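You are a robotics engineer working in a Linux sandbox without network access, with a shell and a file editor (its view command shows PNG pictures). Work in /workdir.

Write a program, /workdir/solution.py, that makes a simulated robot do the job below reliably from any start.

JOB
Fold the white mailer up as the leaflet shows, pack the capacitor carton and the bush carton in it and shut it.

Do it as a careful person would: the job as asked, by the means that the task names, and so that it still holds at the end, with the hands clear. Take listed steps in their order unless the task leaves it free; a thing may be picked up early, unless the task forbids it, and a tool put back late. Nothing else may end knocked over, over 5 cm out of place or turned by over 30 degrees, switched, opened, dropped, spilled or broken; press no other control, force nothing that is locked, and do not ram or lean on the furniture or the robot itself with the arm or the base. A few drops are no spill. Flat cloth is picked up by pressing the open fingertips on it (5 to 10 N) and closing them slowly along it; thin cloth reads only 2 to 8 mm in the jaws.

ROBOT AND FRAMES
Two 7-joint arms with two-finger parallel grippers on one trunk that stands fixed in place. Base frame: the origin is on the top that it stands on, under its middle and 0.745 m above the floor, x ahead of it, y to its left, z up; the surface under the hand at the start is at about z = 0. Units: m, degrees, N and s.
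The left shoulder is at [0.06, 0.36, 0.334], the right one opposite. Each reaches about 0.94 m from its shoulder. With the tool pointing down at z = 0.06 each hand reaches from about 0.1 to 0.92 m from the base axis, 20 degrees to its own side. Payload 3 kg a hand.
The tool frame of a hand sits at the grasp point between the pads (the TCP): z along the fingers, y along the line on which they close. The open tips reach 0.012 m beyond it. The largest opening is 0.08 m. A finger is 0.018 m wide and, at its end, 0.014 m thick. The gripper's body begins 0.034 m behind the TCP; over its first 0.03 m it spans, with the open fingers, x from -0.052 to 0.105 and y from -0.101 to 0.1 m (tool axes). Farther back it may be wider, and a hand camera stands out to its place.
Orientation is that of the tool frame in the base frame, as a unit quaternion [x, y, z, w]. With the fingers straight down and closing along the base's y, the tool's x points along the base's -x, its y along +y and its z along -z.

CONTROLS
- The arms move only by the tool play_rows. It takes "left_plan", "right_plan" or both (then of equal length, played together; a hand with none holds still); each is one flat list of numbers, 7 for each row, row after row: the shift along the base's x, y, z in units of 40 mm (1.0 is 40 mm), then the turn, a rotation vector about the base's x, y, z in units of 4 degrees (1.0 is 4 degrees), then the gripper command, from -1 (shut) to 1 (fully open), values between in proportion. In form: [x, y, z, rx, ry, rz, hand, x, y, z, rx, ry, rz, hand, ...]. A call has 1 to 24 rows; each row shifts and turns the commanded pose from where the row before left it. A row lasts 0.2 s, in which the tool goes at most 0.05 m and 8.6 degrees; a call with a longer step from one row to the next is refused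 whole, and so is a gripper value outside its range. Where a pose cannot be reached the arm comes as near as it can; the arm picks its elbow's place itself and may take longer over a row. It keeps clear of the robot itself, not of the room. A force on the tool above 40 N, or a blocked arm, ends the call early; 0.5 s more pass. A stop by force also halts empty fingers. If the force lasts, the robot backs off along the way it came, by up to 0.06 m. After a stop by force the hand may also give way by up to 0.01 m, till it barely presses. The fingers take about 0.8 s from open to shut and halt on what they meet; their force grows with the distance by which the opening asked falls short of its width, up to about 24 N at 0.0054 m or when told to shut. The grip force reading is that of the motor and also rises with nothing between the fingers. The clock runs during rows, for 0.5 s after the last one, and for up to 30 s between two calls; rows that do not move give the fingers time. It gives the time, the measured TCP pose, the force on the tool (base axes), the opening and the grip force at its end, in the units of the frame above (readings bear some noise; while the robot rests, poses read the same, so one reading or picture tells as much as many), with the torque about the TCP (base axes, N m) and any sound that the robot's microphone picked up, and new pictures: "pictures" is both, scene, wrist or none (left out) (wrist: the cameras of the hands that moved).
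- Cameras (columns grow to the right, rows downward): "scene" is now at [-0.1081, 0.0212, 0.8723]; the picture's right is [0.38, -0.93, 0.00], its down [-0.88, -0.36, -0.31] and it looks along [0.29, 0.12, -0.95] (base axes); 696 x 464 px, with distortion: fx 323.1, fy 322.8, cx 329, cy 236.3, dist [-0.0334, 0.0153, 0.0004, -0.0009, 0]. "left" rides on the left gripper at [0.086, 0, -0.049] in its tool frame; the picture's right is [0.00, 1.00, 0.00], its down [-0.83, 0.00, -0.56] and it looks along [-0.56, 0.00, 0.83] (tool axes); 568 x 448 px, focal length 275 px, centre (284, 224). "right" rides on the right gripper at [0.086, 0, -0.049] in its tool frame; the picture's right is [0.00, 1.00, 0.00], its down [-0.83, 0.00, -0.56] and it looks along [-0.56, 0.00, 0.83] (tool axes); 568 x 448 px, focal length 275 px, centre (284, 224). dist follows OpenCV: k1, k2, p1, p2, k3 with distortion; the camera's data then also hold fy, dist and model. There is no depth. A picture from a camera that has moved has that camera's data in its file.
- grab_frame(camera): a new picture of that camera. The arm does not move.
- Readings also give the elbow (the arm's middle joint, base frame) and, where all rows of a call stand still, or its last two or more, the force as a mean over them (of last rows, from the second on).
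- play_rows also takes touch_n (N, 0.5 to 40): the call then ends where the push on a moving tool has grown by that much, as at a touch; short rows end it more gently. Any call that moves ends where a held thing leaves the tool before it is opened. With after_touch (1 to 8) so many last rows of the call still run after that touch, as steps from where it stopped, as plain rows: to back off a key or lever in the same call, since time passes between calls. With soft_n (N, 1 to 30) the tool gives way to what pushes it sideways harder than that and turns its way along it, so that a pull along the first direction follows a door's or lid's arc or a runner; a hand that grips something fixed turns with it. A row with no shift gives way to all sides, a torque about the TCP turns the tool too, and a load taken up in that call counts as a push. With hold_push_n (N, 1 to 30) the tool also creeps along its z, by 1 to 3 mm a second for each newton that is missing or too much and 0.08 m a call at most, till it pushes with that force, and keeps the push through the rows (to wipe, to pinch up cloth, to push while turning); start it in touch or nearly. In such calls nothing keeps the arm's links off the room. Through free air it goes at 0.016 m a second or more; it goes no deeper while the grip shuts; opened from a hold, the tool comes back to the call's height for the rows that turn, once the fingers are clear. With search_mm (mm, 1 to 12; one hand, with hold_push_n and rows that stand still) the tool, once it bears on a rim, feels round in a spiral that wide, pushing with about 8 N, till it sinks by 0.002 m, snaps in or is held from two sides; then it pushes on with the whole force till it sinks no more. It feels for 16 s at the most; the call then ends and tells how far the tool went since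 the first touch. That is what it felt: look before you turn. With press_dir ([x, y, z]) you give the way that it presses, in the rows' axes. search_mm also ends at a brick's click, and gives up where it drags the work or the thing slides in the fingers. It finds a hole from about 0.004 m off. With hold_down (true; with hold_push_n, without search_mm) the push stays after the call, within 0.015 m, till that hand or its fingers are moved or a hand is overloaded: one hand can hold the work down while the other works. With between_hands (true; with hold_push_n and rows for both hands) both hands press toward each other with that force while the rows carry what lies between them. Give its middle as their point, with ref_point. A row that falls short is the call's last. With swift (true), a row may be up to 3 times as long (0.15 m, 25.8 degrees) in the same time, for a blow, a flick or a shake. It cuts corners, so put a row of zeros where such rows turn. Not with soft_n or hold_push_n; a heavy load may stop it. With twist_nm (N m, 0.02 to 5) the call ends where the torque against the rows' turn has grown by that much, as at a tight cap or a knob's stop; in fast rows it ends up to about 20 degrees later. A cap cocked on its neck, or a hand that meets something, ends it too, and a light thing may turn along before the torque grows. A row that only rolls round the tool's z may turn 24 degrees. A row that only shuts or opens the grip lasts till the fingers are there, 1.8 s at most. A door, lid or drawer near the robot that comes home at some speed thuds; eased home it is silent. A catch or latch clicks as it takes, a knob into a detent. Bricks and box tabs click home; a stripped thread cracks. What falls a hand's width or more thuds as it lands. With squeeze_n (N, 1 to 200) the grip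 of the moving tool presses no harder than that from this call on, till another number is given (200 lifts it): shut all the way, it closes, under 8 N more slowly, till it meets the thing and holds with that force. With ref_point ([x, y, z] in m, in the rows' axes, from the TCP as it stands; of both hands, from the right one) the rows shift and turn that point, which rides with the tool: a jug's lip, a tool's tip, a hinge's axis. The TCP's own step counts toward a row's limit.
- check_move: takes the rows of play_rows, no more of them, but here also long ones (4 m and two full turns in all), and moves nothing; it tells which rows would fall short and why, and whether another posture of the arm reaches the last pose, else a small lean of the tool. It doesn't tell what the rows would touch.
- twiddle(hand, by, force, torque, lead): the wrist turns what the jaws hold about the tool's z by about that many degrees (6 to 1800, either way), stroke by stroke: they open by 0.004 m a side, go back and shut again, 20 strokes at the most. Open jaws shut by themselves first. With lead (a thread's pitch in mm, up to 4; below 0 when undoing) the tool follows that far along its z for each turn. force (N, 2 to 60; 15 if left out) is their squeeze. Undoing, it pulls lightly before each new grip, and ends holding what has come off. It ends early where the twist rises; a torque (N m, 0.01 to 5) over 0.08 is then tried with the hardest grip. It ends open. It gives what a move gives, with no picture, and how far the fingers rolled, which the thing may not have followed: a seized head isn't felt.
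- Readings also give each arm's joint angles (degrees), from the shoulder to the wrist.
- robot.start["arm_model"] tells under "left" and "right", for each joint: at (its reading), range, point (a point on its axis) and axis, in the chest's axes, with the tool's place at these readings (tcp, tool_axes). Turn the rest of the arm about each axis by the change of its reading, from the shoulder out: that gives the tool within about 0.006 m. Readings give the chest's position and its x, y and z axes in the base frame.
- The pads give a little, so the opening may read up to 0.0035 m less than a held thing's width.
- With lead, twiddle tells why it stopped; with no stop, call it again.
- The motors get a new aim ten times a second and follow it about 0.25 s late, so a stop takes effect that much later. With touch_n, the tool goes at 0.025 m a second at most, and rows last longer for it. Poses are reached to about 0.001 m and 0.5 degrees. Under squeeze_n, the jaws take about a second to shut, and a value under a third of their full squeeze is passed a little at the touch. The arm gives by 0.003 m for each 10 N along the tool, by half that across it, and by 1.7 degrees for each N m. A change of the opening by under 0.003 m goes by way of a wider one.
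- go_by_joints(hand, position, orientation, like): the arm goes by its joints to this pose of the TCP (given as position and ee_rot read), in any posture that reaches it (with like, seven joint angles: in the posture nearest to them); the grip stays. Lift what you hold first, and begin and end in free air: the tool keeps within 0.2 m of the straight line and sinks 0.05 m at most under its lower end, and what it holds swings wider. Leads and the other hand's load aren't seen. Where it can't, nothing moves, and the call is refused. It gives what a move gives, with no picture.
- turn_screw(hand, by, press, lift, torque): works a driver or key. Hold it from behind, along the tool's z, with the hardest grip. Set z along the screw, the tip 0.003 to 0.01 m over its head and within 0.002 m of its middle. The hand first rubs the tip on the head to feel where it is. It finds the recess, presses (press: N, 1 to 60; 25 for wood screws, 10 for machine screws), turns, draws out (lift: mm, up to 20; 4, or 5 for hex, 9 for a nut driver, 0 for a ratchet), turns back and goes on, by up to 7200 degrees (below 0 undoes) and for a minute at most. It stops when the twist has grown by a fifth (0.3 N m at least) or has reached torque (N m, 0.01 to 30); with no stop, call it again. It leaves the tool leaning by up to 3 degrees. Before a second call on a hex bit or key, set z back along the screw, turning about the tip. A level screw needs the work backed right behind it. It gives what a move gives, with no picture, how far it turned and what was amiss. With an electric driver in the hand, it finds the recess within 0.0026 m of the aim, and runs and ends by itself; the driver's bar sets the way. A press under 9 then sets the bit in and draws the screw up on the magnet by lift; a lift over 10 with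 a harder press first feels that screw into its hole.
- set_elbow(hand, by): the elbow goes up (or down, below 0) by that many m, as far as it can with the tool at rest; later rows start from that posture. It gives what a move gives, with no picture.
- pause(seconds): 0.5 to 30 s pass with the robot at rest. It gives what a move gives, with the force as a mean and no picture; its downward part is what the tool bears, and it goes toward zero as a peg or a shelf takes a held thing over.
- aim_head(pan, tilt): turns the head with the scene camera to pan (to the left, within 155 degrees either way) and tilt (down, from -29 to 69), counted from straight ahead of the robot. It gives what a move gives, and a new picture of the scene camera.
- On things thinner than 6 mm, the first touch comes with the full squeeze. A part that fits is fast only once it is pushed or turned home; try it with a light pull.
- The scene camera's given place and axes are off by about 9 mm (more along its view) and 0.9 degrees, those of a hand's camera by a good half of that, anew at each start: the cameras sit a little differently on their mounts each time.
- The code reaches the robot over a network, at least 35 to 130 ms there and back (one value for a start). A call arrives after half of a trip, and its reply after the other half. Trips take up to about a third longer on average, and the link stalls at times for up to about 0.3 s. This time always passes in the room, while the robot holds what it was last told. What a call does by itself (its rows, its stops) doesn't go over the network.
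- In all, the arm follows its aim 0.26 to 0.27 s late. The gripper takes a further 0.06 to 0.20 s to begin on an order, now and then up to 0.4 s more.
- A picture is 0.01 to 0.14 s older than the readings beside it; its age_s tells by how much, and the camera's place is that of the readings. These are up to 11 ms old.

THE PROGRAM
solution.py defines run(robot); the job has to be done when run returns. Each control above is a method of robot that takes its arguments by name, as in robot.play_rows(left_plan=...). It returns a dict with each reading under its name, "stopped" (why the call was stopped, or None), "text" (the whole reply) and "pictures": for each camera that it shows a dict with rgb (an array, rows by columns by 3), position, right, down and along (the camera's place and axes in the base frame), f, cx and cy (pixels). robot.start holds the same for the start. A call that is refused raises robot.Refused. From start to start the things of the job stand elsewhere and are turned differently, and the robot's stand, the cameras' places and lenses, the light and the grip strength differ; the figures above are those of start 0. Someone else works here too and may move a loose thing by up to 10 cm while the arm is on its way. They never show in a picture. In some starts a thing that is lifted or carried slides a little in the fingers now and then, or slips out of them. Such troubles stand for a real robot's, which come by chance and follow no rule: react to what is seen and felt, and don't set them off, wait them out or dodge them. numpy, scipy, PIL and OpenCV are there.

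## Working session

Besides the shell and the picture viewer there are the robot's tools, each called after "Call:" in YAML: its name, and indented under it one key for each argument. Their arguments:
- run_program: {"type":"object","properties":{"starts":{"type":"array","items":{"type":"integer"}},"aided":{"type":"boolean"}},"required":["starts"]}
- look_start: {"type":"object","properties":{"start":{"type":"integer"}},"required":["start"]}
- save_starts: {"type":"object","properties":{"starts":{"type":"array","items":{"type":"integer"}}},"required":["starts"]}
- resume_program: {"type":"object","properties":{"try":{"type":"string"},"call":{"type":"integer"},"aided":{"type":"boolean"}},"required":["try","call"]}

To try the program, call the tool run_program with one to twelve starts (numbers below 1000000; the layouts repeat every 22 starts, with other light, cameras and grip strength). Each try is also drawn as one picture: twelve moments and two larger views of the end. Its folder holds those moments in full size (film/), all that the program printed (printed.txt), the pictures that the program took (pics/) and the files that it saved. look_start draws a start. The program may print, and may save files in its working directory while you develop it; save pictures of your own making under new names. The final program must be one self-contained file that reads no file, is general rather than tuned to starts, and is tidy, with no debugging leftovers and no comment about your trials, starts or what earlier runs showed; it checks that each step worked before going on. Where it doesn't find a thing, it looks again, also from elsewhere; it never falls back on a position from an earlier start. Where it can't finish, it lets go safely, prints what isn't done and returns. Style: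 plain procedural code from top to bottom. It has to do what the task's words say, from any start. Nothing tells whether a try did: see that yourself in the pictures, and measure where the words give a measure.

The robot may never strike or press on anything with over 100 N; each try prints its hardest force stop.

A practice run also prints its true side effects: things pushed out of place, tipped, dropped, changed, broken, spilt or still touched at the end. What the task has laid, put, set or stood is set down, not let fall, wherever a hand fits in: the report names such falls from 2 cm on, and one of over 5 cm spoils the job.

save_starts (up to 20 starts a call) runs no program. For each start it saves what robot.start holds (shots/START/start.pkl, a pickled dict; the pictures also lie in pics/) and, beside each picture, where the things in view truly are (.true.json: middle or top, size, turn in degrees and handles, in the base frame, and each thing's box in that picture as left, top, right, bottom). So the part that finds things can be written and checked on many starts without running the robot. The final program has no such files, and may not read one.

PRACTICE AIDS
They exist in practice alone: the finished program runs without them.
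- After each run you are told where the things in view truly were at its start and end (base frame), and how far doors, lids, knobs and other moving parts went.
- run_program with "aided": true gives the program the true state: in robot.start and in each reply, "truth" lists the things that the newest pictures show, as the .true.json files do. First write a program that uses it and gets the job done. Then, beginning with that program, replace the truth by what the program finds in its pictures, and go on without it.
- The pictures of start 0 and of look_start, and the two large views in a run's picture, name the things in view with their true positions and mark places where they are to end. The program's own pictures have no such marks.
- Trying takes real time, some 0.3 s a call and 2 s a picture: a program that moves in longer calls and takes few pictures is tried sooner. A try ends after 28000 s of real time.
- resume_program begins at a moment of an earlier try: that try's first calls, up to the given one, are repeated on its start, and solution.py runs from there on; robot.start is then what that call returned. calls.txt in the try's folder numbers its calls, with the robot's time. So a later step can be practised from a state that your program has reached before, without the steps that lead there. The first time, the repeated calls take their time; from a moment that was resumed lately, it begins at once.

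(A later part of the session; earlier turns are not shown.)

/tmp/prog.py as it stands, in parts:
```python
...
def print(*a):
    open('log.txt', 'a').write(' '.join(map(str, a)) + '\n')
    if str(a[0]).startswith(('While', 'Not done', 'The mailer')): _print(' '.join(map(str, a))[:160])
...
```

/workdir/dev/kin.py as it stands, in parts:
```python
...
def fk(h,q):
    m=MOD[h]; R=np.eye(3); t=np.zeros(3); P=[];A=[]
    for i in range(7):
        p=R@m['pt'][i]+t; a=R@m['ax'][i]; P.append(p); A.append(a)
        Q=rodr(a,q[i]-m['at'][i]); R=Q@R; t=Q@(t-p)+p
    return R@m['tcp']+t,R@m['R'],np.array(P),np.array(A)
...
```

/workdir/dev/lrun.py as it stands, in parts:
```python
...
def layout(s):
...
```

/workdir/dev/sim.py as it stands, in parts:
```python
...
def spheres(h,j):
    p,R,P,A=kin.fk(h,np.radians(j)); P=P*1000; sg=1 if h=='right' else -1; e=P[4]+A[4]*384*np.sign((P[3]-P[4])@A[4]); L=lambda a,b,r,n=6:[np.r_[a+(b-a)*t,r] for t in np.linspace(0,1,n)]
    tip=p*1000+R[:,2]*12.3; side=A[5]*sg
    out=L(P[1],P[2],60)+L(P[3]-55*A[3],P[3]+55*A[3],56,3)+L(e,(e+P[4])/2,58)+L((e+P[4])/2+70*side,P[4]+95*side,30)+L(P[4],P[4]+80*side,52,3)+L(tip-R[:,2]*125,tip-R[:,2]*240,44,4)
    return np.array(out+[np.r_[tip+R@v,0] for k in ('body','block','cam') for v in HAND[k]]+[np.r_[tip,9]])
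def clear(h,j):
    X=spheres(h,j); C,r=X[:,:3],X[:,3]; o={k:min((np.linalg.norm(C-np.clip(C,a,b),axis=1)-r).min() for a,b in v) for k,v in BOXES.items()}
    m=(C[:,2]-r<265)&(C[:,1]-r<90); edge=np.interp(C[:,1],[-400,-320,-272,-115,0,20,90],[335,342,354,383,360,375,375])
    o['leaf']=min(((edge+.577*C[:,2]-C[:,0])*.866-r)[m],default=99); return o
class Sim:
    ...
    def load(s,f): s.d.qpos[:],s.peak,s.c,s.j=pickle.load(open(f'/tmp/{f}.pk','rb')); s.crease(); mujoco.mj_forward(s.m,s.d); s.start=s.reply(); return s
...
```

```bash
cd /workdir && ls runs/115_start7 runs/115_start7/film | head -60; cat dev/sim.py | head -120
```

```text
runs/115_start7:
calls.txt
film
film.png
log.txt
pics
printed.txt
s00.pkl
s01.pkl
s02.pkl
s03.pkl
s04.pkl
s05.pkl
s06.pkl
s07.pkl
solution.py
texts.txt
v001.pkl
v002.pkl
v003.pkl
v004.pkl
v005.pkl
v006.pkl
v007.pkl
v008.pkl
v009.pkl
v010.pkl
v011.pkl
v012.pkl
v013.pkl
v014.pkl
v015.pkl
v016.pkl
v017.pkl
v018.pkl
v019.pkl
v020.pkl
v021.pkl
v022.pkl
v023.pkl
v024.pkl
v025.pkl

runs/115_start7/film:
00_0s.png
01_13s.png
02_24s.png
03_47s.png
04_64s.png
05_87s.png
06_104s.png
07_130s.png
08_171s.png
09_212s.png
10_249s.png
11_307s.png
"""local stand-in: blank + two floating hands"""
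import re, numpy as np, mujoco, cv2, pickle, kin
from scipy.spatial.transform import Rotation as Rot
from scipy.spatial import ConvexHull
def prism(p,z0=-1.5,z1=1.5): return [(x,y,z) for x,y in p for z in (z0,z1)]
def rect(x0,x1,y0,y1): return [(x0,y0),(x1,y0),(x1,y1),(x0,y1)]
PAN=[('white mailer',None,None,None,0,[rect(-52.5,52.5,-79,79)]+[rect(a,b,79*s,83*s) for s in (1,-1) for a,b in ((-52.5,-38.2),(-16.7,16.7),(38.2,52.5))]+[rect(-52.5,52.5,83*s,88*s) for s in (1,-1)]),
 ('front wall','white mailer',(52.5,0),(0,-1),170,[rect(52.5,111,-85,85)]),('back wall','white mailer',(-52.5,0),(0,1),170,[rect(-111.5,-52.5,-85,85)]),
 ('lid','back wall',(-111.5,0),(0,1),154,[rect(-212.5,-111.5,-77,77)]),
 ('tuck flap','lid',(-212.5,0),(0,1),144,[[(x,y*s) for s in (1,-1) for x,y in ((-212.5,72),(-241,72),(-252,69),(-260,61),(-263,50))]])]
for s,n in ((1,'right'),(-1,'left')):
    for f,m in ((1,'front'),(-1,'back')):
        PAN.append((f'{n} {m} ear',m+' wall',(0,85*s),(s,0),53,[[(v*f,u*s) for u,v in ((85,55.5),(129,55.5),(132.5,59),(132.5,93),(108,107.5),(85,109))]]))
    PAN+=[(n+' outer wall','white mailer',(0,88*s),(s,0),107,[rect(-53.6,53.6,88*s,147.5*s)]),(n+' wall top',n+' outer wall',(0,147.5*s),(s,0),100,[rect(-50,50,147.5*s,154*s)]),
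      (n+' inner wall',n+' wall top',(0,154*s),(s,0),99,[[(49.5,154*s),(47,209.5*s),(-47,209.5*s),(-49.5,154*s)],rect(18.5,36.5,209.5*s,212*s),rect(-36.5,-18.5,209.5*s,212*s)]),
      (n+' lid wing','lid',(0,77*s),(s,0),90,[[(-v,u*s) for u,v in ((77,113.5),(90,117.5),(105,129),(115,141),(125.5,156),(125.5,187),(77,204))]])]
def blk(x0,x1,y0,y1,h0,h1): return prism(rect(x0,x1,y0,y1),-h0,-h1)
cam=[tuple(np.array([86,0,-61.3])+a*np.array([-.83,0,-.56])+[0,b,0]+c*np.array([-.56,0,.83])) for a in (-21,21) for b in (-21,21) for c in (-20,4)]
HAND={'body':blk(-20,20,-100,100,46,47)+blk(-30,30,-100,100,85,112),'block':blk(-52,-30,-17,17,56,98),'cam':cam,'arm':blk(20,95,-15,15,85,108),'wrist':prism([(44*np.cos(a),44*np.sin(a)) for a in np.arange(12)*np.pi/6],-112,-260)}
FING=lambda s:{'tip':blk(-9,9,0,14*s,0,18),'fin':blk(-8.5,8.5,2*s,13.5*s,17,18)+blk(-10,10,2*s,24*s,32,50)}
def build():
    A=[];M={}
    def g(n,v,ex=''):
        M[n]=V=np.array(v,float)
        if len(V)==8 and all(len(set(V[:,i]))==2 for i in range(3)): return f'<geom name="{n}" type="box" pos="{" ".join(map(str,V.mean(0)/1000))}" size="{" ".join(map(str,np.ptp(V,axis=0)/2000))}" {ex}/>'
        A.append(f'<mesh name="{n}" vertex="{" ".join(f"{c/1000:.5f}" for p in v for c in p)}"/>'); return f'<geom name="{n}" type="mesh" mesh="{n}" {ex}/>'
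    def body(P):
        n,par,pos,ax,L,ps=P
        j='<freejoint/>' if par is None else f'<joint name="{n}" pos="{pos[0]/1000} {pos[1]/1000} 0" axis="{ax[0]} {ax[1]} 0" damping="{L*2e-5}" armature="2e-5" frictionloss="{L*0.85e-3*0.1}" solimpfriction="0.999 0.9999 0.001"/>'
        return f'<body name="{n}">{j}'+''.join(g(f'{n}#{i}',prism(p),'density="180" conaffinity="3"') for i,p in enumerate(ps))+''.join(body(Q) for Q in PAN if Q[1]==n)+'</body>'
    W=body(PAN[0]);E=''
    for h in ('left','right'):
        W+=f'<body name="{h}" gravcomp="1" pos="1 0 1"><freejoint name="{h}"/><inertial pos="0 0 0" mass="1" diaginertia=".01 .01 .01"/>'+''.join(g(f'{h[0].upper()}.{k}',v) for k,v in HAND.items())
        for s in '+-': W+=f'<body name="{h}{s}" gravcomp="1"><joint name="{h}{s}" type="slide" axis="0 {s}1 0" range="0 .04" damping="300"/><inertial pos="0 0 0" mass=".1" diaginertia=".0001 .0001 .0001"/>'+''.join(g(f'{h[0].upper()}.{k}{s}',v) for k,v in FING(int(s+'1')).items())+'</body>'
        W+=f'</body><body name="{h}5" mocap="true" pos="1 1 2"><geom name="{h[0].upper()}.bulge" size=".052" contype="2" conaffinity="0"/>'
        W+='</body>'; E+=f'<joint joint1="{h}+" joint2="{h}-"/>'
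    x=f'<mujoco><compiler angle="radian"/><option timestep="0.002" integrator="implicitfast" cone="elliptic" impratio="50" noslip_iterations="4"><flag multiccd="enable"/></option><default><geom friction="0.35" solref="0.006 1" solimp="0.97 0.995 0.001"/></default><asset>{"".join(A)}</asset><worldbody><geom name="table" friction="0.7" type="plane" size="2 2 .1"/><geom name="foot" type="cylinder" size=".052 .005" pos="0 0 .017"/><geom name="post" type="cylinder" size=".022 .2" pos="0 0 .25"/>{W}</worldbody><equality>{E}</equality></mujoco>'
    return mujoco.MjModel.from_xml_string(x),M
BOXES={'pole':[((365,138,-99),(900,178,530)),((415,88,-99),(900,128,530)),((415,188,-99),(900,228,530)),((-900,-578,-99),(-65,-538,530))],'shelf':[((440,400,-99),(900,900,900))],'post':[((-22,-22,0),(22,22,900))],'shirt':[((230,190,0),(400,400,60))]}
def spheres(h,j):
    p,R,P,A=kin.fk(h,np.radians(j)); P=P*1000; sg=1 if h=='right' else -1; e=P[4]+A[4]*384*np.sign((P[3]-P[4])@A[4]); L=lambda a,b,r,n=6:[np.r_[a+(b-a)*t,r] for t in np.linspace(0,1,n)]
    tip=p*1000+R[:,2]*12.3; side=A[5]*sg
    out=L(P[1],P[2],60)+L(P[3]-55*A[3],P[3]+55*A[3],56,3)+L(e,(e+P[4])/2,58)+L((e+P[4])/2+70*side,P[4]+95*side,30)+L(P[4],P[4]+80*side,52,3)+L(tip-R[:,2]*125,tip-R[:,2]*240,44,4)
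    return np.array(out+[np.r_[tip+R@v,0] for k in ('body','block','cam') for v in HAND[k]]+[np.r_[tip,9]])
def clear(h,j):
    X=spheres(h,j); C,r=X[:,:3],X[:,3]; o={k:min((np.linalg.norm(C-np.clip(C,a,b),axis=1)-r).min() for a,b in v) for k,v in BOXES.items()}
    m=(C[:,2]-r<265)&(C[:,1]-r<90); edge=np.interp(C[:,1],[-400,-320,-272,-115,0,20,90],[335,342,354,383,360,375,375])
    o['leaf']=min(((edge+.577*C[:,2]-C[:,0])*.866-r)[m],default=99); return o
class Sim:
    class Refused(Exception): pass
    hide='tip./(front$|floor|.outer|.inner|.wing)|ear/.(outer|walltop|inner)'
    def __init__(s,box=(240,0,0),peaks={},hands=None):
        s.m,s.M=build(); s.d=d=mujoco.MjData(s.m); s.c={}; s.con={}; s.views=[]; s.sq={'left':24,'right':24}; s.j={'left':[0,0,0,130,0,50,-90],'right':[0,0,0,130,0,50,0]}; s.warn={}
        d.qpos[:3]=box[0]/1000,box[1]/1000,.0015; d.qpos[3:7]=np.roll(Rot.from_euler('z',box[2],degrees=True).as_quat(),1)
        s.J=[s.m.joint(P[0]) for P in PAN[1:]]; s.qa=np.array([j.qposadr[0] for j in s.J]); s.ji=np.array([j.id for j in s.J]); s.My=np.array([P[4]*0.78e-3 for P in PAN[1:]])
        s.peak=np.radians([peaks.get(P[0],10) for P in PAN[1:]]); s.crease(); d.qpos[s.qa]=s.m.qpos_spring[s.qa]
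        for h,y in (('left',.3),('right',-.38)): s.put(h,np.array([.48,y,.34]),Rot.from_euler('z',90 if y>0 else -180,degrees=True).as_matrix()@np.diag([1.,-1,-1]),.08)
        s.start=s.reply(); s.warn={}
    def save(s,f): pickle.dump((s.d.qpos,s.peak,s.c,s.j),open(f'/tmp/{f}.pk','wb'))
    def load(s,f): s.d.qpos[:],s.peak,s.c,s.j=pickle.load(open(f'/tmp/{f}.pk','rb')); s.crease(); mujoco.mj_forward(s.m,s.d); s.start=s.reply(); return s
    def arm(s,h,p,R):
        s.j[h],e,P=kin.ik(h,p,R,s.j[h]); j=s.j[h]; W=lambda k,v:s.warn.__setitem__(k,max(v,s.warn.get(k,0))); t=h[0].upper()
        if e>1e-3: W(t+'-SHORT',e*1000)
        if j[3]>172.5: W(t+'j4',j[3])
        if j[5]<-27: W(t+'j6-',-j[5])
        if abs(j[4])>75: W(t+'j5',abs(j[4]))
        for k,v in clear(h,j).items():
            if v<12: s.warn[t+k]=min(v,s.warn.get(t+k,99))
        s.d.mocap_pos[int(h=='right')]=P[4]+kin.fk(h,np.radians(j))[3][5]*(.08 if h=='right' else -.08)
    def gaps(s):
        G={t:[s.m.geom(f'{t}.{k}').id for k in ('body','block','cam','wrist','bulge','fin+','fin-')] for t in 'LR'}
        d,a,b=min((mujoco.mj_geomDistance(s.m,s.d,a,b,.04,None),a,b) for a in G['L'] for b in G['R'])
        if 0!=d<min(.03,s.warn.get('gap',(1,))[0]): s.warn['gap']=(d,s.m.geom(a).name+s.m.geom(b).name)
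    def put(s,h,p,R,g):
        s.arm(h,p,R)
        s.c[h]=[p,R,g]; s.d.joint(h).qpos[:]=np.r_[p+R[:,2]*.0123,np.roll(Rot.from_matrix(R).as_quat(),1)]
        for k in '+-': s.d.joint(h+k).qpos=g/2
        mujoco.mj_forward(s.m,s.d)
    def crease(s):
        s.peak=np.maximum(s.peak,s.d.qpos[s.qa]); rest=0.56*(s.peak-0.1745); s.m.qpos_spring[s.qa]=rest; s.m.jnt_stiffness[s.ji]=s.My/(s.peak-rest)
    kin=False
    def run(s,to,n=100):
        if s.kin:
            for h in to: s.put(h,*to[h])
            return s.gaps()
        d=s.d; m=s.m; a={h:list(v) for h,v in s.c.items()}; s.c.update(to); H=[]; e=np.zeros(3); f6=np.zeros(6)
        m0=d.mocap_pos.copy()
        for h in to: s.arm(h,*to[h][:2])
        m1=d.mocap_pos.copy(); s.gaps()
        for h in a:
            t=np.arange(1,n+1)[:,None]/n; R=Rot.from_rotvec(t*Rot.from_matrix(s.c[h][1]@a[h][1].T).as_rotvec())*Rot.from_matrix(a[h][1])
            H.append((m.joint(h).qposadr[0],m.joint(h).dofadr[0],a[h][0]+t*(s.c[h][0]-a[h][0])+R.apply([0,0,.0123]),np.ascontiguousarray(np.roll(R.as_quat(),1,1)),a[h][2]+t[:,0]*(s.c[h][2]-a[h][2]),s.sq[h]))
        for k in range(n):
            for q,v,P,Q,G,sq in H:
                d.qfrc_applied[v:v+3]=2700*(P[k]-d.qpos[q:q+3])-100*d.qvel[v:v+3]; mujoco.mju_subQuat(e,Q[k],d.qpos[q+3:q+7]); d.qfrc_applied[v+3:v+6]=34*e-1.1*d.qvel[v+3:v+6]
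                d.qfrc_applied[v+6:v+8]=.75*min(max(4400*(G[k]-(G[k]<1e-4)*.005-d.qpos[q+7]-d.qpos[q+8]),-sq),24)
            d.mocap_pos[:]=m0+(m1-m0)*(k+1)/n; mujoco.mj_step(m,d)
            if k%5==0:
                s.crease()
                for i in range(d.ncon):
                    n1,n2=sorted(m.geom(g).name.split('#')[0] for g in d.contact[i].geom)
                    if n1[1]=='.' or 'table' not in (n1,n2):
                        mujoco.mj_contactForce(m,d,i,f6); s.con[n1,n2]=max(s.con.get((n1,n2),0),f6[0])
    def reply(s):
        d=s.d; r={'text':'','stopped':None,'chest position':[0,0,.334]}
        for h in s.c:
            b=d.body(h); R=b.xmat.reshape(3,3); p=b.xpos-R[:,2]*.0123; az=np.degrees(np.arctan2(R[1,0],R[0,0])); sg=1 if h=='left' else -1; az=(sg*az+110)%360-110
            r.update({h+'_position':p,h+'_ee_rot':Rot.from_matrix(R).as_quat(),h+'_width':float(d.joint(h+'+').qpos[0]+d.joint(h+'-').qpos[0]),h+'_ft_force':2700*(p-s.c[h][0]),h+'_joint angles':s.j[h],h+'_finger_force':20*(s.c[h][2]<1e-4)})
        R=d.body('white mailer').xmat.reshape(3,3)
        r['truth']=[{'name':'white mailer','centre':d.qpos[:3].copy(),'yaw':90+np.degrees(np.arctan2(R[1,0],R[0,0])),'tilt':round(np.degrees(np.arccos(min(R[2,2],1))))}]+[{'name':j.name,'now':np.degrees(d.qpos[j.qposadr[0]])} for j in s.J]
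        return r
    def play_rows(s,left_plan=None,right_plan=None,squeeze_n=None,**kw):
        pl={h:np.reshape(v,(-1,7)) for h,v in (('left',left_plan),('right',right_plan)) if v}
        if squeeze_n:
            for h in pl: s.sq[h]=min(squeeze_n,24)
        for i in range(len(next(iter(pl.values())))):
            if 'hold_push_n' in kw and not s.kin:
                h=next(iter(pl)); u=np.array(kw['press_dir']); pl[h][i,:3]+=u*(kw['hold_push_n']+s.reply()[h+'_ft_force']@u)*.0003/.04
            s.run({h:[s.c[h][0]+v[i,:3]*.04,Rot.from_rotvec(v[i,3:6]*4,degrees=True).as_matrix()@s.c[h][1],(v[i,6]+1)*.04] for h,v in pl.items()})
        s.run({},200); return s.reply()
```

```bash
cd /workdir && cat /tmp/k.py; cat /tmp/lrun.py | head -80; cat src/e_debug.py; cat mk.py; ls; ls exp* 2>/dev/null | head -40
```

```text
exec(open('/tmp/lrun.py').read())
import kin,linecache
def setup(box=(192,-112,0)):
    global r,check,from_truth,spot_carton
    r=start(box); check=lambda *a:0; from_truth=lambda:0; spot_carton=lambda *a:True; now.box=np.array(box,float)
    now.cartons={'capacitor carton':SimpleNamespace(place=np.array([330,-560,-40.]),size=(62,40,18)),'bush carton':SimpleNamespace(place=np.array([290,-610,20.]),size=(55,36,17))}
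    park(); glide('right',ALOFT); W.clear()
SRC=open('/tmp/prog.py').read().split('\n'); L0=[i for i,l in enumerate(SRC) if 'PANELS = make' in l][0]; LC=[i for i,l in enumerate(SRC) if 'holding and letting go' in l][0]-2; W={}
def gaps(s):
    f=sys._getframe()
    while f and not(f.f_code.co_filename=='<string>' and f.f_lineno>L0 and f.f_code.co_name not in('look','press_down')): f=f.f_back
    if not f: return
    w=W.setdefault((f.f_code.co_name,f.f_lineno),{})
    G={t:[s.m.geom(f'{t}.{k}').id for k in ('body','block','cam','wrist','bulge','fin+','fin-')] for t in 'LR'}
    d,a,b=min((sim.mujoco.mj_geomDistance(s.m,s.d,a,b,.04,None) or 1,a,b) for a in G['L'] for b in G['R']); o={'gap:'+s.m.geom(a).name[2:5]+'/'+s.m.geom(b).name[2:5]:d*1000}
    for h in SIDE:
        t=h[0].upper(); o.update({t+k:v for k,v in sim.clear(h,s.j[h]).items()}); o[t+'j4']=(174-s.j[h][3])*10; o[t+'table']=sim.spheres(h,s.j[h])[28:-1,2].min()+10
    for k,v in o.items():
        if v<min(w.get(k,99),LIM.get(k[1:],15)): w[k]=v
    w['J']={h:np.round(s.j[h]).astype(int).tolist() for h in SIDE}
LIM={'leaf':-10,'post':2,'shirt':-1,'j4':3,'ap:bod/blo':8,'ap:blo/bod':6,'ap:bod/bod':8,'ap:bod/wri':8,'ap:wri/bod':8}
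Sim.gaps=gaps; show=lambda *a:0
def report():
    seen=set()
    for (n,l),w in W.items():
        t=' '.join(f'{k}={v:.0f}' for k,v in w.items() if k!='J')
        if t and t not in seen: print('  ',n,l-LC,SRC[l-1].strip()[:38],'|',t,w['J']['left'][:5] if 'pole' in t or 'bul' in t else '')
        seen.add(t)
    W.clear()
def worst():
    o={}
    for w in W.values():
        for k,v in w.items():
            if k!='J': o[k]=min(o.get(k,99),round(v))
    W.clear(); return o
if len(sys.argv)>2:
    setup()
    for n,(t,f,*a) in list(enumerate(STEPS))[2:int(sys.argv[2])]:
        f(*a)
        if n>=int(sys.argv[1]): print(n,t); report()
        W.clear()
import sys,os; sys.path.insert(0,'/workdir/dev'); os.makedirs('/tmp/w',exist_ok=True); os.chdir('/tmp/w')
from sim import Sim
exec(open('/tmp/prog.py').read()); print=_print
import re
AM=eval(re.search(r'^AM = (.*)$',open('/workdir/dev/lib1.py').read(),re.M).group(1))
Sim.check_move=lambda s,**k:{'text':''}
def start(box,peaks={},kin=True):
    Sim.kin=kin; r=Sim(box,peaks); r.start['arm_model']=AM; begin(r); from_truth(); return r
def _se(s,hand,by):
    import kin; p=measured(hand); js=[posture(hand,p,w) for w in range(-60,61,10)]
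    s.j[hand]=list(max(js,key=lambda j:kin.fk(hand,np.radians(j))[2][3][2])); return s.reply()
Sim.set_elbow=_se
import sim
OFF={**dict.fromkeys((1,14),(350,-450)),**dict.fromkeys((2,8,9,10,15),(350,-350)),**dict.fromkeys((7,12,13,17,18),(300,-400)),**dict.fromkeys((11,20),(400,-400))}
def layout(s):
    if s in OFF: x,y=OFF[s]; sim.BOXES['pole']=[((x+65,y+538,-99),(900,y+578,530))]
    else: sim.BOXES['pole']=[((-900,-578,-99),(-65,-538,530))]


import pickle
np.set_printoptions(precision=1, suppress=True, linewidth=220)
D = SimpleNamespace(T={}, seen=set(), n=0, calls=0, log=[], step='', stop=99, troubles=0, limit=1, save=True)
class Halt(BaseException): pass
TN = {'front': 'front wall', 'back': 'back wall', 'lid': 'lid', 'tuck': 'tuck flap'}
for _s, _n in ((1, 'right '), (-1, 'left ')):
    TN.update({(k, _s): _n + v for k, v in (('front ear', 'front ear'), ('back ear', 'back ear'), ('outer', 'outer wall'), ('top', 'wall top'), ('inner', 'inner wall'), ('wing', 'lid wing'))})
def short(k): return {'front': 'F', 'back': 'B'}.get(k, k) if isinstance(k, str) else ''.join(w[0] for w in k[0].split()) + '+-'[k[1] < 0]
_print = print
def print(*a):
    open('log.txt', 'a').write(' '.join(map(str, a)) + '\n')
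    if str(a[0]).startswith(('While', 'Not done', 'The mailer')): _print(' '.join(map(str, a))[:160])
def take_truth(r):
    D.seen = set()
    for t in r.get('truth', []):
        n = t['name'].replace('white mailer ', ''); o = D.T.get(n, t); D.T[n] = t; D.seen.add(n)
        if 'now' not in t and 'centre' in t and n != 'white mailer' and 'carton' not in n and np.linalg.norm(np.subtract(o['centre'], t['centre'])) > .003: print('   MOVED', n, o['centre'], t['centre'])
def true_box():
    t = D.T['white mailer']; return np.array([t['centre'][0]*1000, t['centre'][1]*1000, wrap(t['yaw']-90)])
def true_folds(): return {k: D.T[n]['now'] for k, n in TN.items() if n in D.seen}
def save_view(r, camera, tag):
    D.n += 1
    if 'pictures' in r and D.save:
        p = dict(r['pictures'][camera]); p['rgb'] = cv2.imencode('.png', p['rgb'])[1]
        pickle.dump(dict(pic=p, camera=camera, tag=tag, step=D.step, truth=dict(D.T), seen=D.seen, aim={h: measured(h) for h in SIDE}, box=now.box, fold=dict(now.fold), reading={k: v for k, v in now.reading.items() if k not in ('pictures', 'truth')}, mounts=now.mounts, cartons=now.cartons, holder=now.holder), open(f'v{D.n:03d}.pkl', 'wb'))
def debug_reply(r):
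    take_truth(r); open('texts.txt', 'a').write(r['text'] + '\n====\n')
    odd = [l[:170] for l in r['text'].split('\n') if any(w in l for w in ('short', 'sound', 'leant', 'heard', 'stopped'))]
    if odd: print('   !!', odd)
def show(h, tag=''):
    m = measured(h); t = D.T.get('white mailer'); I = lambda v: ','.join(f'{x:.0f}' for x in v); f = true_folds()
    last = D.__dict__.setdefault('last', {}); ch = {k: v for k, v in f.items() if abs(v - last.get(k, 0)) > 1.5}; last.update(ch)
    print(' ', tag, h[0], I(in_box(m)[:3]), 'F', I(force(h)), f'w{m[6]:.0f}', ' '.join(f'{short(k)}={v:.0f}' for k, v in ch.items()), f"@{I(true_box())} t{t.get('tilt')}" if t else '', 'J', I(now.reading[h + '_joint angles']), now.robot.contacts() if hasattr(type(now.robot), 'contacts') else '')
def debug_step(n, title):
    if hasattr(type(now.robot), 'contacts'): print('   ', now.robot.contacts())
    n += D.first; D.step = title; print(n, title, 't', now.reading.get('time_s'), 'box', now.box)
    pickle.dump(({k: v for k, v in now.__dict__.items() if k not in ('robot', 'reading')}, now.reading.get('time_s')), open(f's{n:02d}.pkl', 'wb'))
    if n >= D.stop: raise Halt
def debug_trouble():
    for h in SIDE: show(h, 'TROUBLE')
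    D.troubles += 1
    if D.troubles >= D.limit: raise Halt
D.first = 0; D.state = None
_run, _begin = run, begin
def begin(robot):
    take_truth(robot.start)
    if not D.state: return _begin(robot)
    now.robot = robot; now.reading = robot.pause(seconds=.5); now.__dict__.update(pickle.loads(D.state)[0])
def run(robot):
    del STEPS[:D.first]
    try: _run(robot)
    except Halt: pass
#!/usr/bin/env python3
"""mk.py truth|debug|final [stop=N] [limit=N] [from=RUN:STEP]"""
import sys,re,glob,pickle
mode=sys.argv[1]; o=dict(a.split('=') for a in sys.argv[2:]); R=lambda n:open(f'/workdir/src/{n}.py').read()
s=R('a_motion')+R('b_model')+R('d_truth' if mode=='truth' else 'b_vision')+R('c_steps')
if mode=='final': s=''.join(l for l in s.splitlines(True) if not l.rstrip().endswith('#D'))
else:
    s+=R('e_debug')+f"D.stop={o.get('stop',99)}; D.limit={o.get('limit',1)}; D.save={o.get('save',1)}\n"
    if 'from' in o:
        r,n=o['from'].split(':'); d=glob.glob(f'/workdir/runs/{r}*')[0]; b=open(f'{d}/s{int(n):02d}.pkl','rb').read(); t=pickle.loads(b)[1]
        s+=f"D.first={n}; D.state={b!r}\n"
        print(d,[l.strip() for l in open(d+'/calls.txt') if re.match(r'\d+ [\d.]+ s',l) and abs(float(l.split()[1])-t)<.7])
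    if 'extra' in o: s+=open(o['extra']).read()
open(o.get('out','/workdir/solution.py'),'w').write(s)
b.sh
dev
ed.py
k.sh
l.sh
lg.sh
mk.py
pics
q.sh
runs
shots
solution.py
src
start0
```

View /workdir/runs/115_start7/film/10_249s.png

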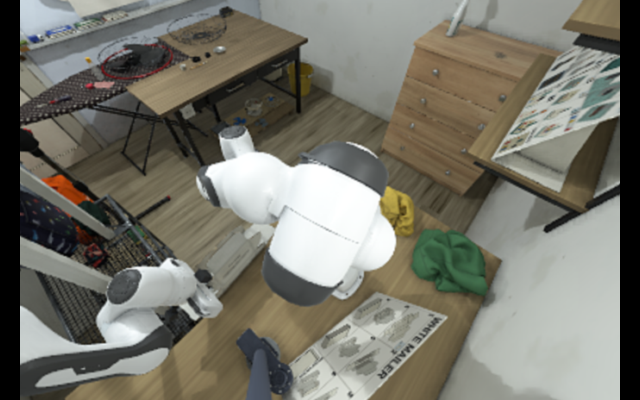

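```bash
cd /workdir && cat > tx.py <<'E'
#!/usr/bin/env python3
import sys,glob,re
d=glob.glob('/workdir/runs/'+sys.argv[1]+'*')[0]; t0,t1=float(sys.argv[2]),float(sys.argv[3]); hands=sys.argv[4] if len(sys.argv)>4 else 'lr'
for b in open(d+'/texts.txt').read().split('\n====\n'):
    m=re.search(r'time_s: ([\d.]+)',b)
    if not m or not t0<=float(m.group(1))<=t1: continue
    g=lambda k:(re.search(k+r': (.*)',b) or [0,'[]'])[1]
    I=lambda k,s=1:','.join(f'{v*s:.0f}' for v in eval(g(k)))
    o=m.group(1)
    for h in ('left','right'):
        if h[0] in hands: o+=f" | {h[0]} {I(h+'_position',1000)} F{I(h+'_ft_force')} J{I(h+'_joint angles')} E{I(h+'_elbow',1000)}"
    print(o,' '.join(l[:70] for l in b.split('\n') if any(w in l for w in ('short','leant','heard','stopped'))))
E
chmod +x tx.py; ./tx.py 115_start7 235 268; echo; ./tx.py 115_start3 335 352 r
```

```text
235.0 | l 284,-14,128 F-2,1,0 J-26,22,70,156,-44,6,-6 E227,358,614 | r 320,-249,15 F-2,-0,33 J56,27,-44,166,-63,-21,57 E217,-230,591 
237.2 | l 244,-14,130 F0,0,1 J-26,18,74,160,-43,2,-1 E203,341,628 | r 320,-249,15 F-2,-1,32 J56,27,-44,166,-63,-21,57 E217,-230,591 
238.6 | l 244,-14,130 F-1,0,1 J-26,18,74,160,-43,2,-1 E203,341,628 | r 320,-249,15 F-2,0,31 J56,27,-44,166,-63,-21,57 E217,-230,591 
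240.0 | l 244,-14,130 F-0,-1,1 J-26,18,74,160,-43,2,-1 E198,340,628 | r 320,-249,25 F-0,1,-1 J54,23,-44,167,-65,-18,57 E209,-246,603 
241.2 | l 244,-14,130 F-1,0,1 J-26,18,74,160,-43,2,-1 E202,340,631 | r 323,-253,34 F0,1,-0 J5,13,1,167,-65,0,51 E210,-345,622 
242.6 | l 244,-14,130 F-0,-1,1 J-26,18,74,160,-43,2,-1 E198,343,630 | r 322,-253,32 F-0,0,1 J20,12,-10,170,-44,-3,34 E201,-325,626 
243.9 | l 244,-14,130 F-0,-0,0 J-26,18,74,160,-43,2,-1 E198,343,630 | r 323,-253,32 F0,0,1 J23,12,-6,173,-19,-4,16 E195,-310,627 
249.2 | l 244,-13,130 F-1,-0,1 J-26,17,74,160,-43,2,-1 E198,343,630 | r 375,-321,183 F2,-0,-0 J140,39,-123,167,46,47,-25 E-22,-202,608 the right forearm leant on something, up to 5 N
251.8 | l 188,-17,200 F-0,1,-0 J-55,33,111,163,-47,22,1 E206,436,616 | r 375,-320,182 F1,1,0 J140,39,-123,167,46,47,-25 E-20,-201,604 
252.8 | l 188,-17,200 F-0,1,-1 J-57,31,113,163,-42,20,-3 E199,429,626 | r 375,-320,182 F0,-1,1 J140,39,-123,167,46,47,-25 E-20,-201,604 
253.9 | l 188,-18,199 F0,-0,-1 J-63,26,123,165,-27,16,-14 E163,413,639 | r 375,-320,182 F0,0,0 J140,39,-123,167,46,47,-25 E-20,-201,604 
254.8 | l 188,-18,199 F1,0,-0 J-63,26,123,165,-27,16,-13 E165,416,641 | r 375,-320,182 F-0,1,-0 J140,39,-123,167,46,47,-25 E-20,-201,604 
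257.3 | l 247,-27,135 F-0,1,1 J-31,42,77,148,-11,34,-36 E292,406,560 | r 375,-320,182 F-1,1,-0 J140,39,-123,167,46,47,-25 E-20,-201,604 the left wrist leant on something, up to 18 N stopped in row 10 (left hand): the force on the tool passed its limit 
258.7 | l 247,-27,135 F-1,0,1 J-31,42,78,148,-11,33,-36 E293,406,559 | r 375,-320,182 F0,1,0 J140,39,-123,167,46,47,-25 E-20,-201,604 
259.5 | l 247,-27,135 F1,-1,1 J-31,42,78,148,-11,33,-36 E293,406,559 | r 375,-320,182 F-0,0,0 J140,39,-123,167,46,47,-25 E-20,-201,604 
260.4 | l 247,-27,135 F-0,0,0 J-31,42,78,148,-11,33,-36 E293,406,559 | r 375,-320,194 F1,0,-0 J139,43,-122,166,48,52,-26 E-32,-187,594 
261.4 | l 247,-27,135 F0,0,1 J-31,42,78,148,-11,33,-36 E293,406,559 | r 375,-321,206 F0,-0,0 J138,47,-123,165,48,55,-27 E-41,-178,584 
266.2 | l 247,-27,135 F-0,-0,1 J-31,42,78,148,-11,34,-36 E293,406,559 | r 375,-321,218 F-0,-0,-0 J36,-36,-33,167,-26,48,26 E-17,-475,630 
267.5 | l 247,-27,136 F-0,0,0 J-31,42,78,148,-11,33,-36 E294,407,557 | r 375,-321,230 F0,0,0 J20,-34,-14,167,-11,47,15 E-37,-417,643 the left wrist leant on something, up to 9 N

336.1 | r 342,-213,218 F-1,0,-0 J53,-34,-29,167,-22,47,-31 E21,-478,634 
336.9 | r 342,-213,218 F-0,1,1 J53,-34,-29,167,-22,47,-31 E21,-478,634 
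338.6 | r 342,-213,242 F-0,0,0 J28,-35,-0,166,0,49,-48 E-40,-413,641 
339.8 | r 326,-187,242 F1,-0,-1 J33,-35,-0,166,-0,49,-67 E-35,-423,642 
341.1 | r 310,-160,242 F-0,-1,-0 J39,-34,-0,166,-0,48,-86 E-24,-429,642 
342.5 | r 310,-160,242 F-1,-1,-0 J39,-34,-0,166,-0,49,-86 E-24,-429,642 
343.3 | r 310,-160,242 F0,1,0 J39,-34,-0,166,-0,49,-86 E-24,-429,642 
344.4 | r 310,-160,242 F0,-1,-1 J39,-34,-0,166,-0,48,-86 E-24,-429,642 
347.2 | r 310,-160,242 F0,0,1 J39,-34,-0,166,-0,49,-86 E-24,-429,642 
348.5 | r 310,-160,242 F-1,0,0 J39,-34,-0,166,-0,48,-86 E-24,-429,642 
349.8 | r 310,-160,242 F-0,1,-0 J39,-34,-0,166,-0,48,-86 E-24,-429,642 
351.1 | r 310,-160,242 F0,0,0 J39,-34,-0,166,-0,48,-86 E-24,-429,642 
352.0 | r 310,-160,242 F1,0,1 J39,-34,-0,166,-0,48,-86 E-24,-429,642 
```

```bash
cd /workdir && ./tx.py 115_start1 232 250 l; python3 -c "
import cv2,glob,numpy as np
a=cv2.imread(glob.glob('shots/1/pics/*scene.png')[0]); b=cv2.imread(glob.glob('shots/7/pics/*scene.png')[0])
cv2.imwrite('/tmp/a.png',np.hstack([a,b]))
"; ls runs/115_start1/film; tail -30 runs/115_start1/printed.txt
```

```text
236.1 | l 188,-17,199 F0,0,-1 J33,-21,43,161,57,27,-72 E-16,344,648 
237.6 | l 188,-17,199 F-1,1,-0 J56,-17,19,163,46,21,-64 E28,359,662 
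238.7 | l 188,-18,199 F-0,1,-1 J68,-16,5,164,38,19,-59 E48,368,658 
241.4 | l 252,-28,128 F0,1,1 J63,10,-10,142,54,52,-83 E134,247,632 the left wrist leant on something, up to 22 N stopped in row 11 (left hand): the arm was blocked; the commanded pose
242.8 | l 251,-28,128 F1,0,1 J63,10,-10,142,54,53,-83 E134,247,632 the left wrist leant on something, up to 13 N
243.6 | l 251,-28,128 F0,0,2 J63,10,-10,142,54,53,-83 E134,247,632 the left wrist leant on something, up to 13 N
244.5 | l 251,-28,128 F0,0,-0 J63,10,-10,142,54,53,-83 E134,247,632 the left wrist leant on something, up to 13 N
245.3 | l 251,-28,128 F0,0,1 J63,10,-10,142,54,53,-83 E134,247,632 the left wrist leant on something, up to 13 N
249.4 | l 251,-28,127 F0,0,1 J63,10,-10,142,54,53,-83 E133,249,631 the left wrist leant on something, up to 14 N
00_0s.png
01_12s.png
02_23s.png
03_41s.png
04_58s.png
05_80s.png
06_99s.png
07_125s.png
08_168s.png
09_202s.png
10_254s.png
11_283s.png
While raising the back wall: stopped in row 11 (left hand): the arm was blocked; the commanded pose is now the measured one
While raising the back wall: out of reach
While raising the back wall: out of reach
```

View /tmp/a.png

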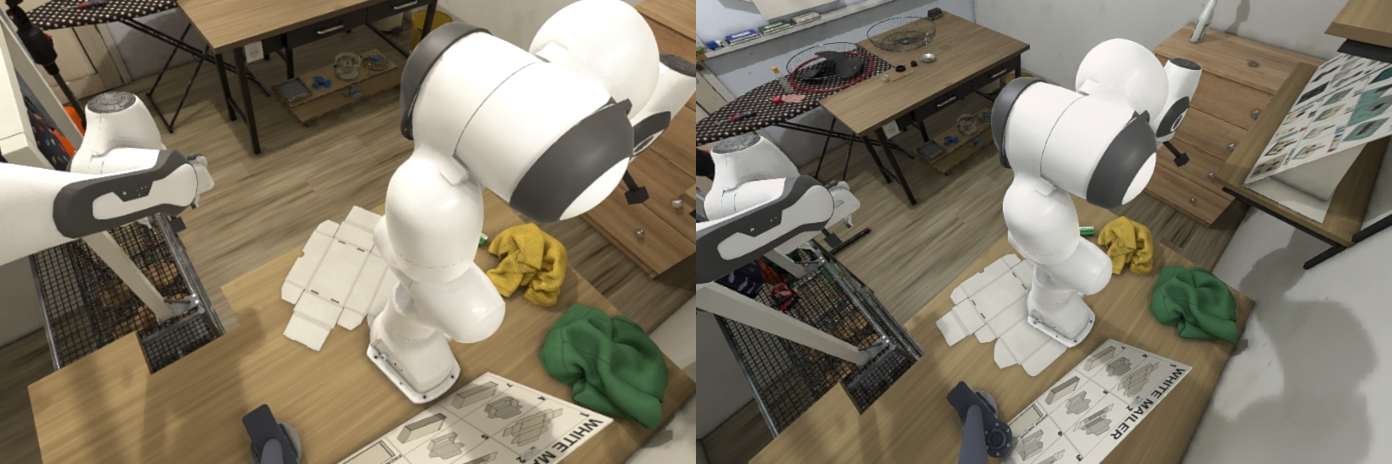

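```bash
cd /workdir && ./mk.py truth out=/tmp/prog.py; cat > /tmp/t.py <<'E'
exec(open('/tmp/lrun.py').read())
import kin
for s,h,j in ((1,'left',[63,10,-10,142,54,53,-83]),(7,'left',[-31,42,77,148,-11,34,-36]),(3,'right',[53,-34,-29,167,-22,47,-31]),(3,'right',[140,39,-123,167,46,47,-25])):
    layout(s); X=sim.spheres(h,j); print(s,{k:round(v) for k,v in sim.clear(h,j).items()}); print(np.round(X[[5,6,8,9,14,15,20,21,23,24,27]]).astype(int).tolist()); print(np.round(kin.fk(h,np.radians(j))[2]*1000).astype(int).tolist())
E
python3 /tmp/t.py; python3 - <<'E'
import json,glob
for s in (0,1,7):
    t=json.load(open(glob.glob(f'/workdir/shots/{s}/pics/*scene.true.json')[0]))
    t=t if isinstance(t,list) else t.get('things',t)
    print(s,[(x['name'],x.get('centre') or x.get('top'),x.get('size'),x.get('yaw')) for x in t if 'mailer ' not in x['name']])
E
```

```text
1 {'pole': 23, 'shelf': 232, 'post': 147, 'shirt': 116, 'leaf': 55}
[[85, 311, 645, 60], [90, 213, 629, 56], [178, 279, 633, 56], [177, 187, 670, 58], [235, 118, 501, 58], [231, 53, 526, 30], [289, -40, 366, 30], [293, 49, 332, 52], [289, -26, 361, 52], [311, 1, 213, 44], [377, 32, 302, 44]]
[[60, 360, 334], [60, 360, 334], [85, 311, 645], [134, 246, 631], [293, 49, 332], [293, 49, 332], [304, -2, 203]]
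7 {'pole': 8, 'shelf': 23, 'post': 156, 'shirt': 117, 'leaf': 63}
[[241, 469, 569, 60], [267, 376, 592, 56], [322, 438, 521, 56], [365, 370, 578, 58], [337, 237, 442, 58], [291, 205, 483, 30], [247, 61, 362, 30], [309, 105, 306, 52], [257, 68, 353, 52], [306, 6, 223, 44], [367, 36, 316, 44]]
[[60, 360, 334], [60, 360, 334], [241, 469, 569], [294, 407, 556], [309, 105, 306], [309, 105, 306], [299, 3, 213]]
3 {'pole': 18, 'shelf': 566, 'post': 225, 'shirt': 399, 'leaf': 57}
[[-46, -501, 596, 60], [47, -524, 621, 56], [-4, -431, 651, 56], [82, -463, 691, 58], [180, -367, 557, 58], [131, -316, 557, 30], [213, -202, 423, 30], [279, -271, 423, 52], [223, -213, 423, 52], [340, -211, 327, 44], [342, -209, 442, 44]]
[[60, -360, 334], [60, -360, 334], [-46, -501, 596], [22, -477, 636], [279, -271, 423], [279, -271, 423], [340, -211, 314]]
3 {'pole': 158, 'shelf': 569, 'post': 78, 'shirt': 439, 'leaf': 38}
[[-92, -232, 580, 60], [-13, -248, 637, 56], [-29, -156, 579, 56], [39, -164, 650, 58], [167, -224, 519, 58], [196, -161, 519, 30], [335, -198, 389, 30], [294, -284, 389, 52], [328, -211, 389, 52], [374, -321, 295, 44], [374, -321, 410, 44]]
[[60, -360, 334], [60, -360, 334], [-92, -232, 580], [-21, -202, 608], [294, -284, 389], [294, -284, 389], [374, -321, 282]]
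0 [('white mailer', [0.19, -0.055, 0.002], [0.176, 0.105, 0.003], 111.0), ('capacitor carton', [0.035, 0.228, 0.009], [0.062, 0.04, 0.018], -47.0), ('bush carton', [0.17, 0.215, 0.009], [0.055, 0.036, 0.017], -129.0), ('yellow t-shirt', [0.311, 0.308, 0.032], None, None), ('switch base leaflet', [0.579, 0.662, 0.468], [0.42, 0.193, 0.265], -90.0), ('green shorts', [0.601, 0.264, 0.031], None, None)]
1 [('white mailer', [0.283, -0.33, 0.002], [0.176, 0.105, 0.003], 123.0), ('capacitor carton', [0.134, -0.583, 0.009], [0.062, 0.04, 0.018], -54.0), ('bush carton', [0.171, -0.707, 0.009], [0.055, 0.036, 0.017], 13.0), ('yellow t-shirt', [0.039, -0.758, 0.032], None, None), ('green shorts', [-0.251, -0.714, 0.031], None, None)]
7 [('white mailer', [0.199, -0.273, 0.002], [0.176, 0.105, 0.003], 80.0), ('capacitor carton', [0.285, -0.654, 0.009], [0.062, 0.04, 0.018], 165.0), ('bush carton', [0.132, -0.67, 0.009], [0.055, 0.036, 0.017], 44.0), ('yellow t-shirt', [-0.011, -0.708, 0.032], None, None)]
```

```bash
cd /workdir && sed -i "s/LIM={'leaf':-10,/LIM={'pole':42,'leaf':-10,/" /tmp/k.py && python3 /tmp/k.py 2 20 2>&1 | grep -E "^[0-9]|pole" | cut -c1-170
```

```text
2 measuring the left camera
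3 placing the blank
4 measuring the right camera
   calibrate -12 if hand == 'right': glide('left', PARK | Lpole=32 [54, -47, 0, 158, 0]
5 raising the front wall
   pin_floor 172 glide('left', PARK['left']) | Lpole=32 [54, -47, 0, 158, 0]
   pin_floor 176 glide('left', WATCH['left'], [310, -10 | Lpole=33 [56, -5, 0, 146, 0]
   look_from_front 182 glide('left', at(135, 50, 110, 0, 0, 8 | Lpole=28 [23, 14, 32, 142, -8]
   raise_front 202 go('left', on_edge(0, 62.5, 70), on_ed | Lpole=25 Lleaf=-20 [37, 31, 16, 140, -17]
   raise_front 203 go('left', on_edge(0, 62.5, .2), step= | Lpole=24 Lleaf=-23 [38, 32, 15, 139, -18]
   raise_front 204 go('left', on_edge(0, 52.5, .2), step= | Lpole=24 Lleaf=-22 [40, 31, 15, 140, -17]
   raise_front 206 go('left', *[on_edge(angle, 52.5) for  | Lpole=23 Lleaf=-13 gap:bul/wri=15 [19, 26, 38, 144, -11]
   raise_front 208 go('left', on_edge(70, 73.5), step=5) | Lpole=29 [14, 24, 42, 144, -9]
   raise_front 210 glide('left', outside(60), swing=25) | Lpole=32 gap:bul/wri=11 [49, 20, 4, 137, 30]
   raise_front 211 go('left', outside(24)) | Lpole=33 Lleaf=-22 [48, 26, 5, 135, 33]
   raise_front 212 go('left', on_face(45, 9.5), on_face(6 | Lpole=34 Lleaf=-18 [41, 25, 13, 133, 37]
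   raise_front 213 go('left', on_face(105, 2.5), on_face( | Lpole=34 Ltable=8 [38, 28, 17, 133, 39]
   raise_front 216 go('left', on_face(105, 2.5), on_face( | Lpole=33 Ltable=14 [48, 18, 5, 137, 29]
6 creasing the back wall
   crease_back 236 go('left', *[on_wall(angle, np.interp( | gap:blo/blo=12 Lpole=15 [3, 29, 56, 142, 0]
   crease_back 239 go('left', on_wall(35, 106), on_wall(2 | Lpole=22 [29, 25, 29, 144, -17]
   crease_back 241 glide('left', WATCH['left']) | Lpole=31 [58, -24, 0, 158, 0]
7 raising the back wall
   raise_back 278 go('left', *[on_wing(*row) for row in  | Lpole=19 [-35, 27, 74, 156, -57]
   raise_back 281 go('left', *[wing_grip(92, gap) for ga | Lpole=23 [-34, 21, 77, 160, -57]
   raise_back 294 go('left', raised(wing_grip(105), 55), | Lpole=14 [61, 22, -14, 132, 55]
   raise_back 297 wait(25) | Lpole=18 [61, 22, -14, 132, 55]
   raise_back 302 glide('right', WATCH['right']) | Rpole=31 [56, -11, 4, 161, 1]
8 folding the left ears
   hold 37 glide(hand, grip(50, 130) + np.r_[spin | Rpole=31 [58, -24, 0, 158, 0]
   fold_ears 321 glide(hand, back(74, 117, 80, -7, -4,  | Lpole=9 [63, 17, -11, 155, -2]
   fold_ears 322 go(hand, back(51, 119, 27, -5, -2, 0,  | Lpole=16 [62, 17, -3, 153, 5]
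   fold_ears 326 go(hand, *[back(18, y, z, gap=80) for  | Lpole=29 [62, -1, -7, 167, 0]
   fold_ears 331 go(hand, pad(-66, 121, 27, 60, 12, 20, | Lpole=12 [11, 28, 41, 153, -24]
   fold_ears 346 look(hand, expected=dict.fromkeys(ears | Lpole=34 [58, -24, 0, 158, 0]
9 raising the left wall
   raise_side 362 glide(hand, edge(190, 110), edge(200,  | Lpole=23 [22, 12, 25, 164, -27]
   raise_side 363 go(hand, edge(220, 15), edge(220, 6)) | Lpole=37 [43, 18, 1, 164, -36]
   raise_side 365 go(hand, edge(211, .3), step=1.5) | Lpole=39 [45, 20, 1, 162, -35]
   raise_side 376 go(hand, *[gripped(angle, max(6 - .6 * | Lpole=38 [23, 8, 37, 146, -14]
   raise_side 379 go(hand, gripped(70, -6), gripped(60,  | Lpole=41 [18, 2, 39, 161, 4]
   raise_side 382 look(hand, expected={('outer', side):  | Lpole=25 [58, -24, 0, 158, 0]
10 rolling the left wall in
   roll_side 394 glide(hand, push(175, 130, 4, 30, -6), | Lpole=6 [-35, -2, 88, 163, -4]
   roll_side 395 go(hand, push(150, 80, 8, 23, -5), pus | Lpole=36 [-46, -10, 115, 155, 25]
   roll_side 419 glide(hand, at(15, 105, 150, 20, gap=3 | Lpole=27 [58, -14, 0, 164, 0]
11 folding the right ears
   let_go 52 glide(HAND[-side], at(70, -45, 150, -8 | Rpole=31 [58, -24, 0, 158, 0]
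   hold 37 glide(hand, grip(50, 130) + np.r_[spin | Rpole=31 Lpole=23 [4, 14, 46, 155, -14]
   hold 39 go(hand, grip(36 if high else 48), ste | Lpole=30 Rpole=31 [19, 21, 28, 153, -26]
   hold 42 carry(station, hand) | Lpole=14 Rpole=31 [28, 13, 16, 171, -23]
   fold_ears 322 go(hand, back(51, 119, 27, -5, -2, 0,  | Lpole=30 [29, 13, 15, 171, -23]
12 raising the right wall
   hold 42 carry(station, hand) | Lpole=30 Rpole=31 [29, 13, 15, 171, -23]
   raise_side 362 glide(hand, edge(190, 110), edge(200,  | Lpole=30 Rpole=30 [29, 13, 15, 171, -23]
   raise_side 363 go(hand, edge(220, 15), edge(220, 6)) | Lpole=30 [29, 13, 15, 171, -23]
13 rolling the right wall in
   hold 42 carry(station, hand) | Lpole=30 Rpole=31 [29, 13, 15, 171, -23]
   roll_side 395 go(hand, push(150, 80, 8, 23, -5), pus | Lpole=30 [29, 13, 15, 171, -23]
14 packing the capacitor carton
   pack 556 glide('right', ASIDE) | Lpole=30 Rpole=34 [29, 13, 15, 171, -23]
   pack 558 carry([235, -45, -12], 'left') | Lpole=7 [13, 25, 33, 148, -31]
   let_go 51 go(HAND[-side], front_grip(side, high, | Lpole=18 [39, 21, 20, 132, -11]
   let_go 52 glide(HAND[-side], at(70, -45, 150, -8 | Lpole=21 [58, -24, 0, 158, 0]
   hold 37 glide(hand, grip(50, 130) + np.r_[spin | Lpole=29 [40, 15, 16, 144, 0]
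   pack 562 glide('left', PARK['left']) | Lpole=32 [54, -47, 0, 158, 0]
   pack 563 look('right') | Lpole=32 Rpole=31 [54, -47, 0, 158, 0]
   approach 451 glide('right', ASIDE) | Lpole=32 Rpole=34 [54, -47, 0, 158, 0]
   pick_up 486 go('right', carton_grip(before, headin | Lpole=32 Rleaf=-16 [54, -47, 0, 158, 0]
   pick_up 491 go('right', carton_grip(place, heading | Lpole=32 Rleaf=-36 [54, -47, 0, 158, 0]
   pick_up 492 go('right', carton_grip(place, heading | Lpole=32 Rleaf=-46 [54, -47, 0, 158, 0]
   pick_up 496 go('right', carton_grip(place, heading | Lpole=32 Rleaf=-31 [54, -47, 0, 158, 0]
   pack 572 glide('right', [375, -450, 90, -110, 0 | Lpole=32 Rleaf=-55 [54, -47, 0, 158, 0]
15 packing the bush carton
   pack 563 look('right') | Lpole=32 Rpole=28 [54, -47, 0, 158, 0]
   approach 451 glide('right', ASIDE) | Lpole=32 Rpole=34 [54, -47, 0, 158, 0]
   approach 452 glide('right', [*spot, 150, bearing(wa | Lpole=32 [54, -47, 0, 158, 0]
   pack 572 glide('right', [375, -450, 90, -110, 0 | Lpole=32 Rleaf=-55 [54, -47, 0, 158, 0]
16 folding the right wing
   fold_wing 595 glide('right', ASIDE) | Lpole=32 Rpole=28 [54, -47, 0, 158, 0]
   hold 36 look(hand) | Lpole=41 [58, -24, 0, 158, 0]
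   hold 37 glide(hand, grip(50, 130) + np.r_[spin | Lpole=39 [53, 21, 7, 132, -2]
   hold 42 carry(station, hand) | Lpole=17 [51, 11, 3, 157, 15]
   fold_wing 597 look(hand) | Lpole=19 Rpole=31 [51, 11, 3, 157, 15]
   fold_wing 598 glide(hand, at(0, 150, 190, 70, 10, 0, | Lpole=19 Rpole=24 [51, 11, 3, 157, 15]
   fold_wing 600 go(hand, outer(-52, 116, 118, 88, 16,  | Lpole=19 [51, 11, 3, 157, 15]
   fold_wing 613 look(hand, expected={('wing', side): 9 | Lpole=19 Rpole=30 [51, 11, 3, 157, 15]
17 folding the left wing
   let_go 50 set_gap(HAND[-side], 36) | Rpole=31 [54, 15, 2, 149, 13]
   let_go 52 glide(HAND[-side], at(70, -45, 150, -8 | Lpole=24 Rpole=31 [58, -24, 0, 158, 0]
   hold 37 glide(hand, grip(50, 130) + np.r_[spin | Rpole=31 gap:blo/bul=14 [58, -24, 0, 158, 0]
   fold_wing 603 go(hand, outer(-22, 108, 118, 55, 26,  | gap:bod/blo=7 Lpole=7 [106, -5, -58, 155, 32]
   fold_wing 605 go(hand, inner(-46, 140, 112, 0, 32, 8 | Lpole=15 [110, -6, -56, 160, 39]
   fold_wing 606 go(hand, inner(-44, 118, 112, 0, 33, 8 | Lpole=34 [113, 6, -52, 153, 63]
   fold_wing 611 go(hand, inner(-38, 56, 112, -5, 33, 1 | Lpole=23 [98, -13, -45, 158, -2]
   fold_wing 613 look(hand, expected={('wing', side): 9 | Lpole=22 [58, -24, 0, 158, 0]
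18 folding the tuck flap
   fold_tuck 637 go('left', gripped(20, -62), gripped(4 | Lpole=20 [83, -1, -32, 147, 44]
   fold_tuck 639 go('left', gripped(18, -60)) | Lpole=37 [84, -16, -22, 160, 25]
   let_go 52 glide(HAND[-side], at(70, -45, 150, -8 | Rpole=31 [58, -24, 0, 158, 0]
19 shutting the lid
   shut 666 glide('left', PARK['left']) | Rpole=31 Lpole=32 [54, -47, 0, 158, 0]
   hold 37 glide(hand, grip(50, 130) + np.r_[spin | Lpole=32 Rpole=31 [54, -47, 0, 158, 0]
   hold 39 go(hand, grip(36 if high else 48), ste | Lpole=32 [54, -47, 0, 158, 0]
   shut 670 glide('right', rear(60, 215, 15)) | Lpole=32 Rpole=33 [54, -47, 0, 158, 0]
   shut 672 go('right', rear(-64, 176, 15), on_lid | Lpole=32 Rpost=1 [54, -47, 0, 158, 0]
```

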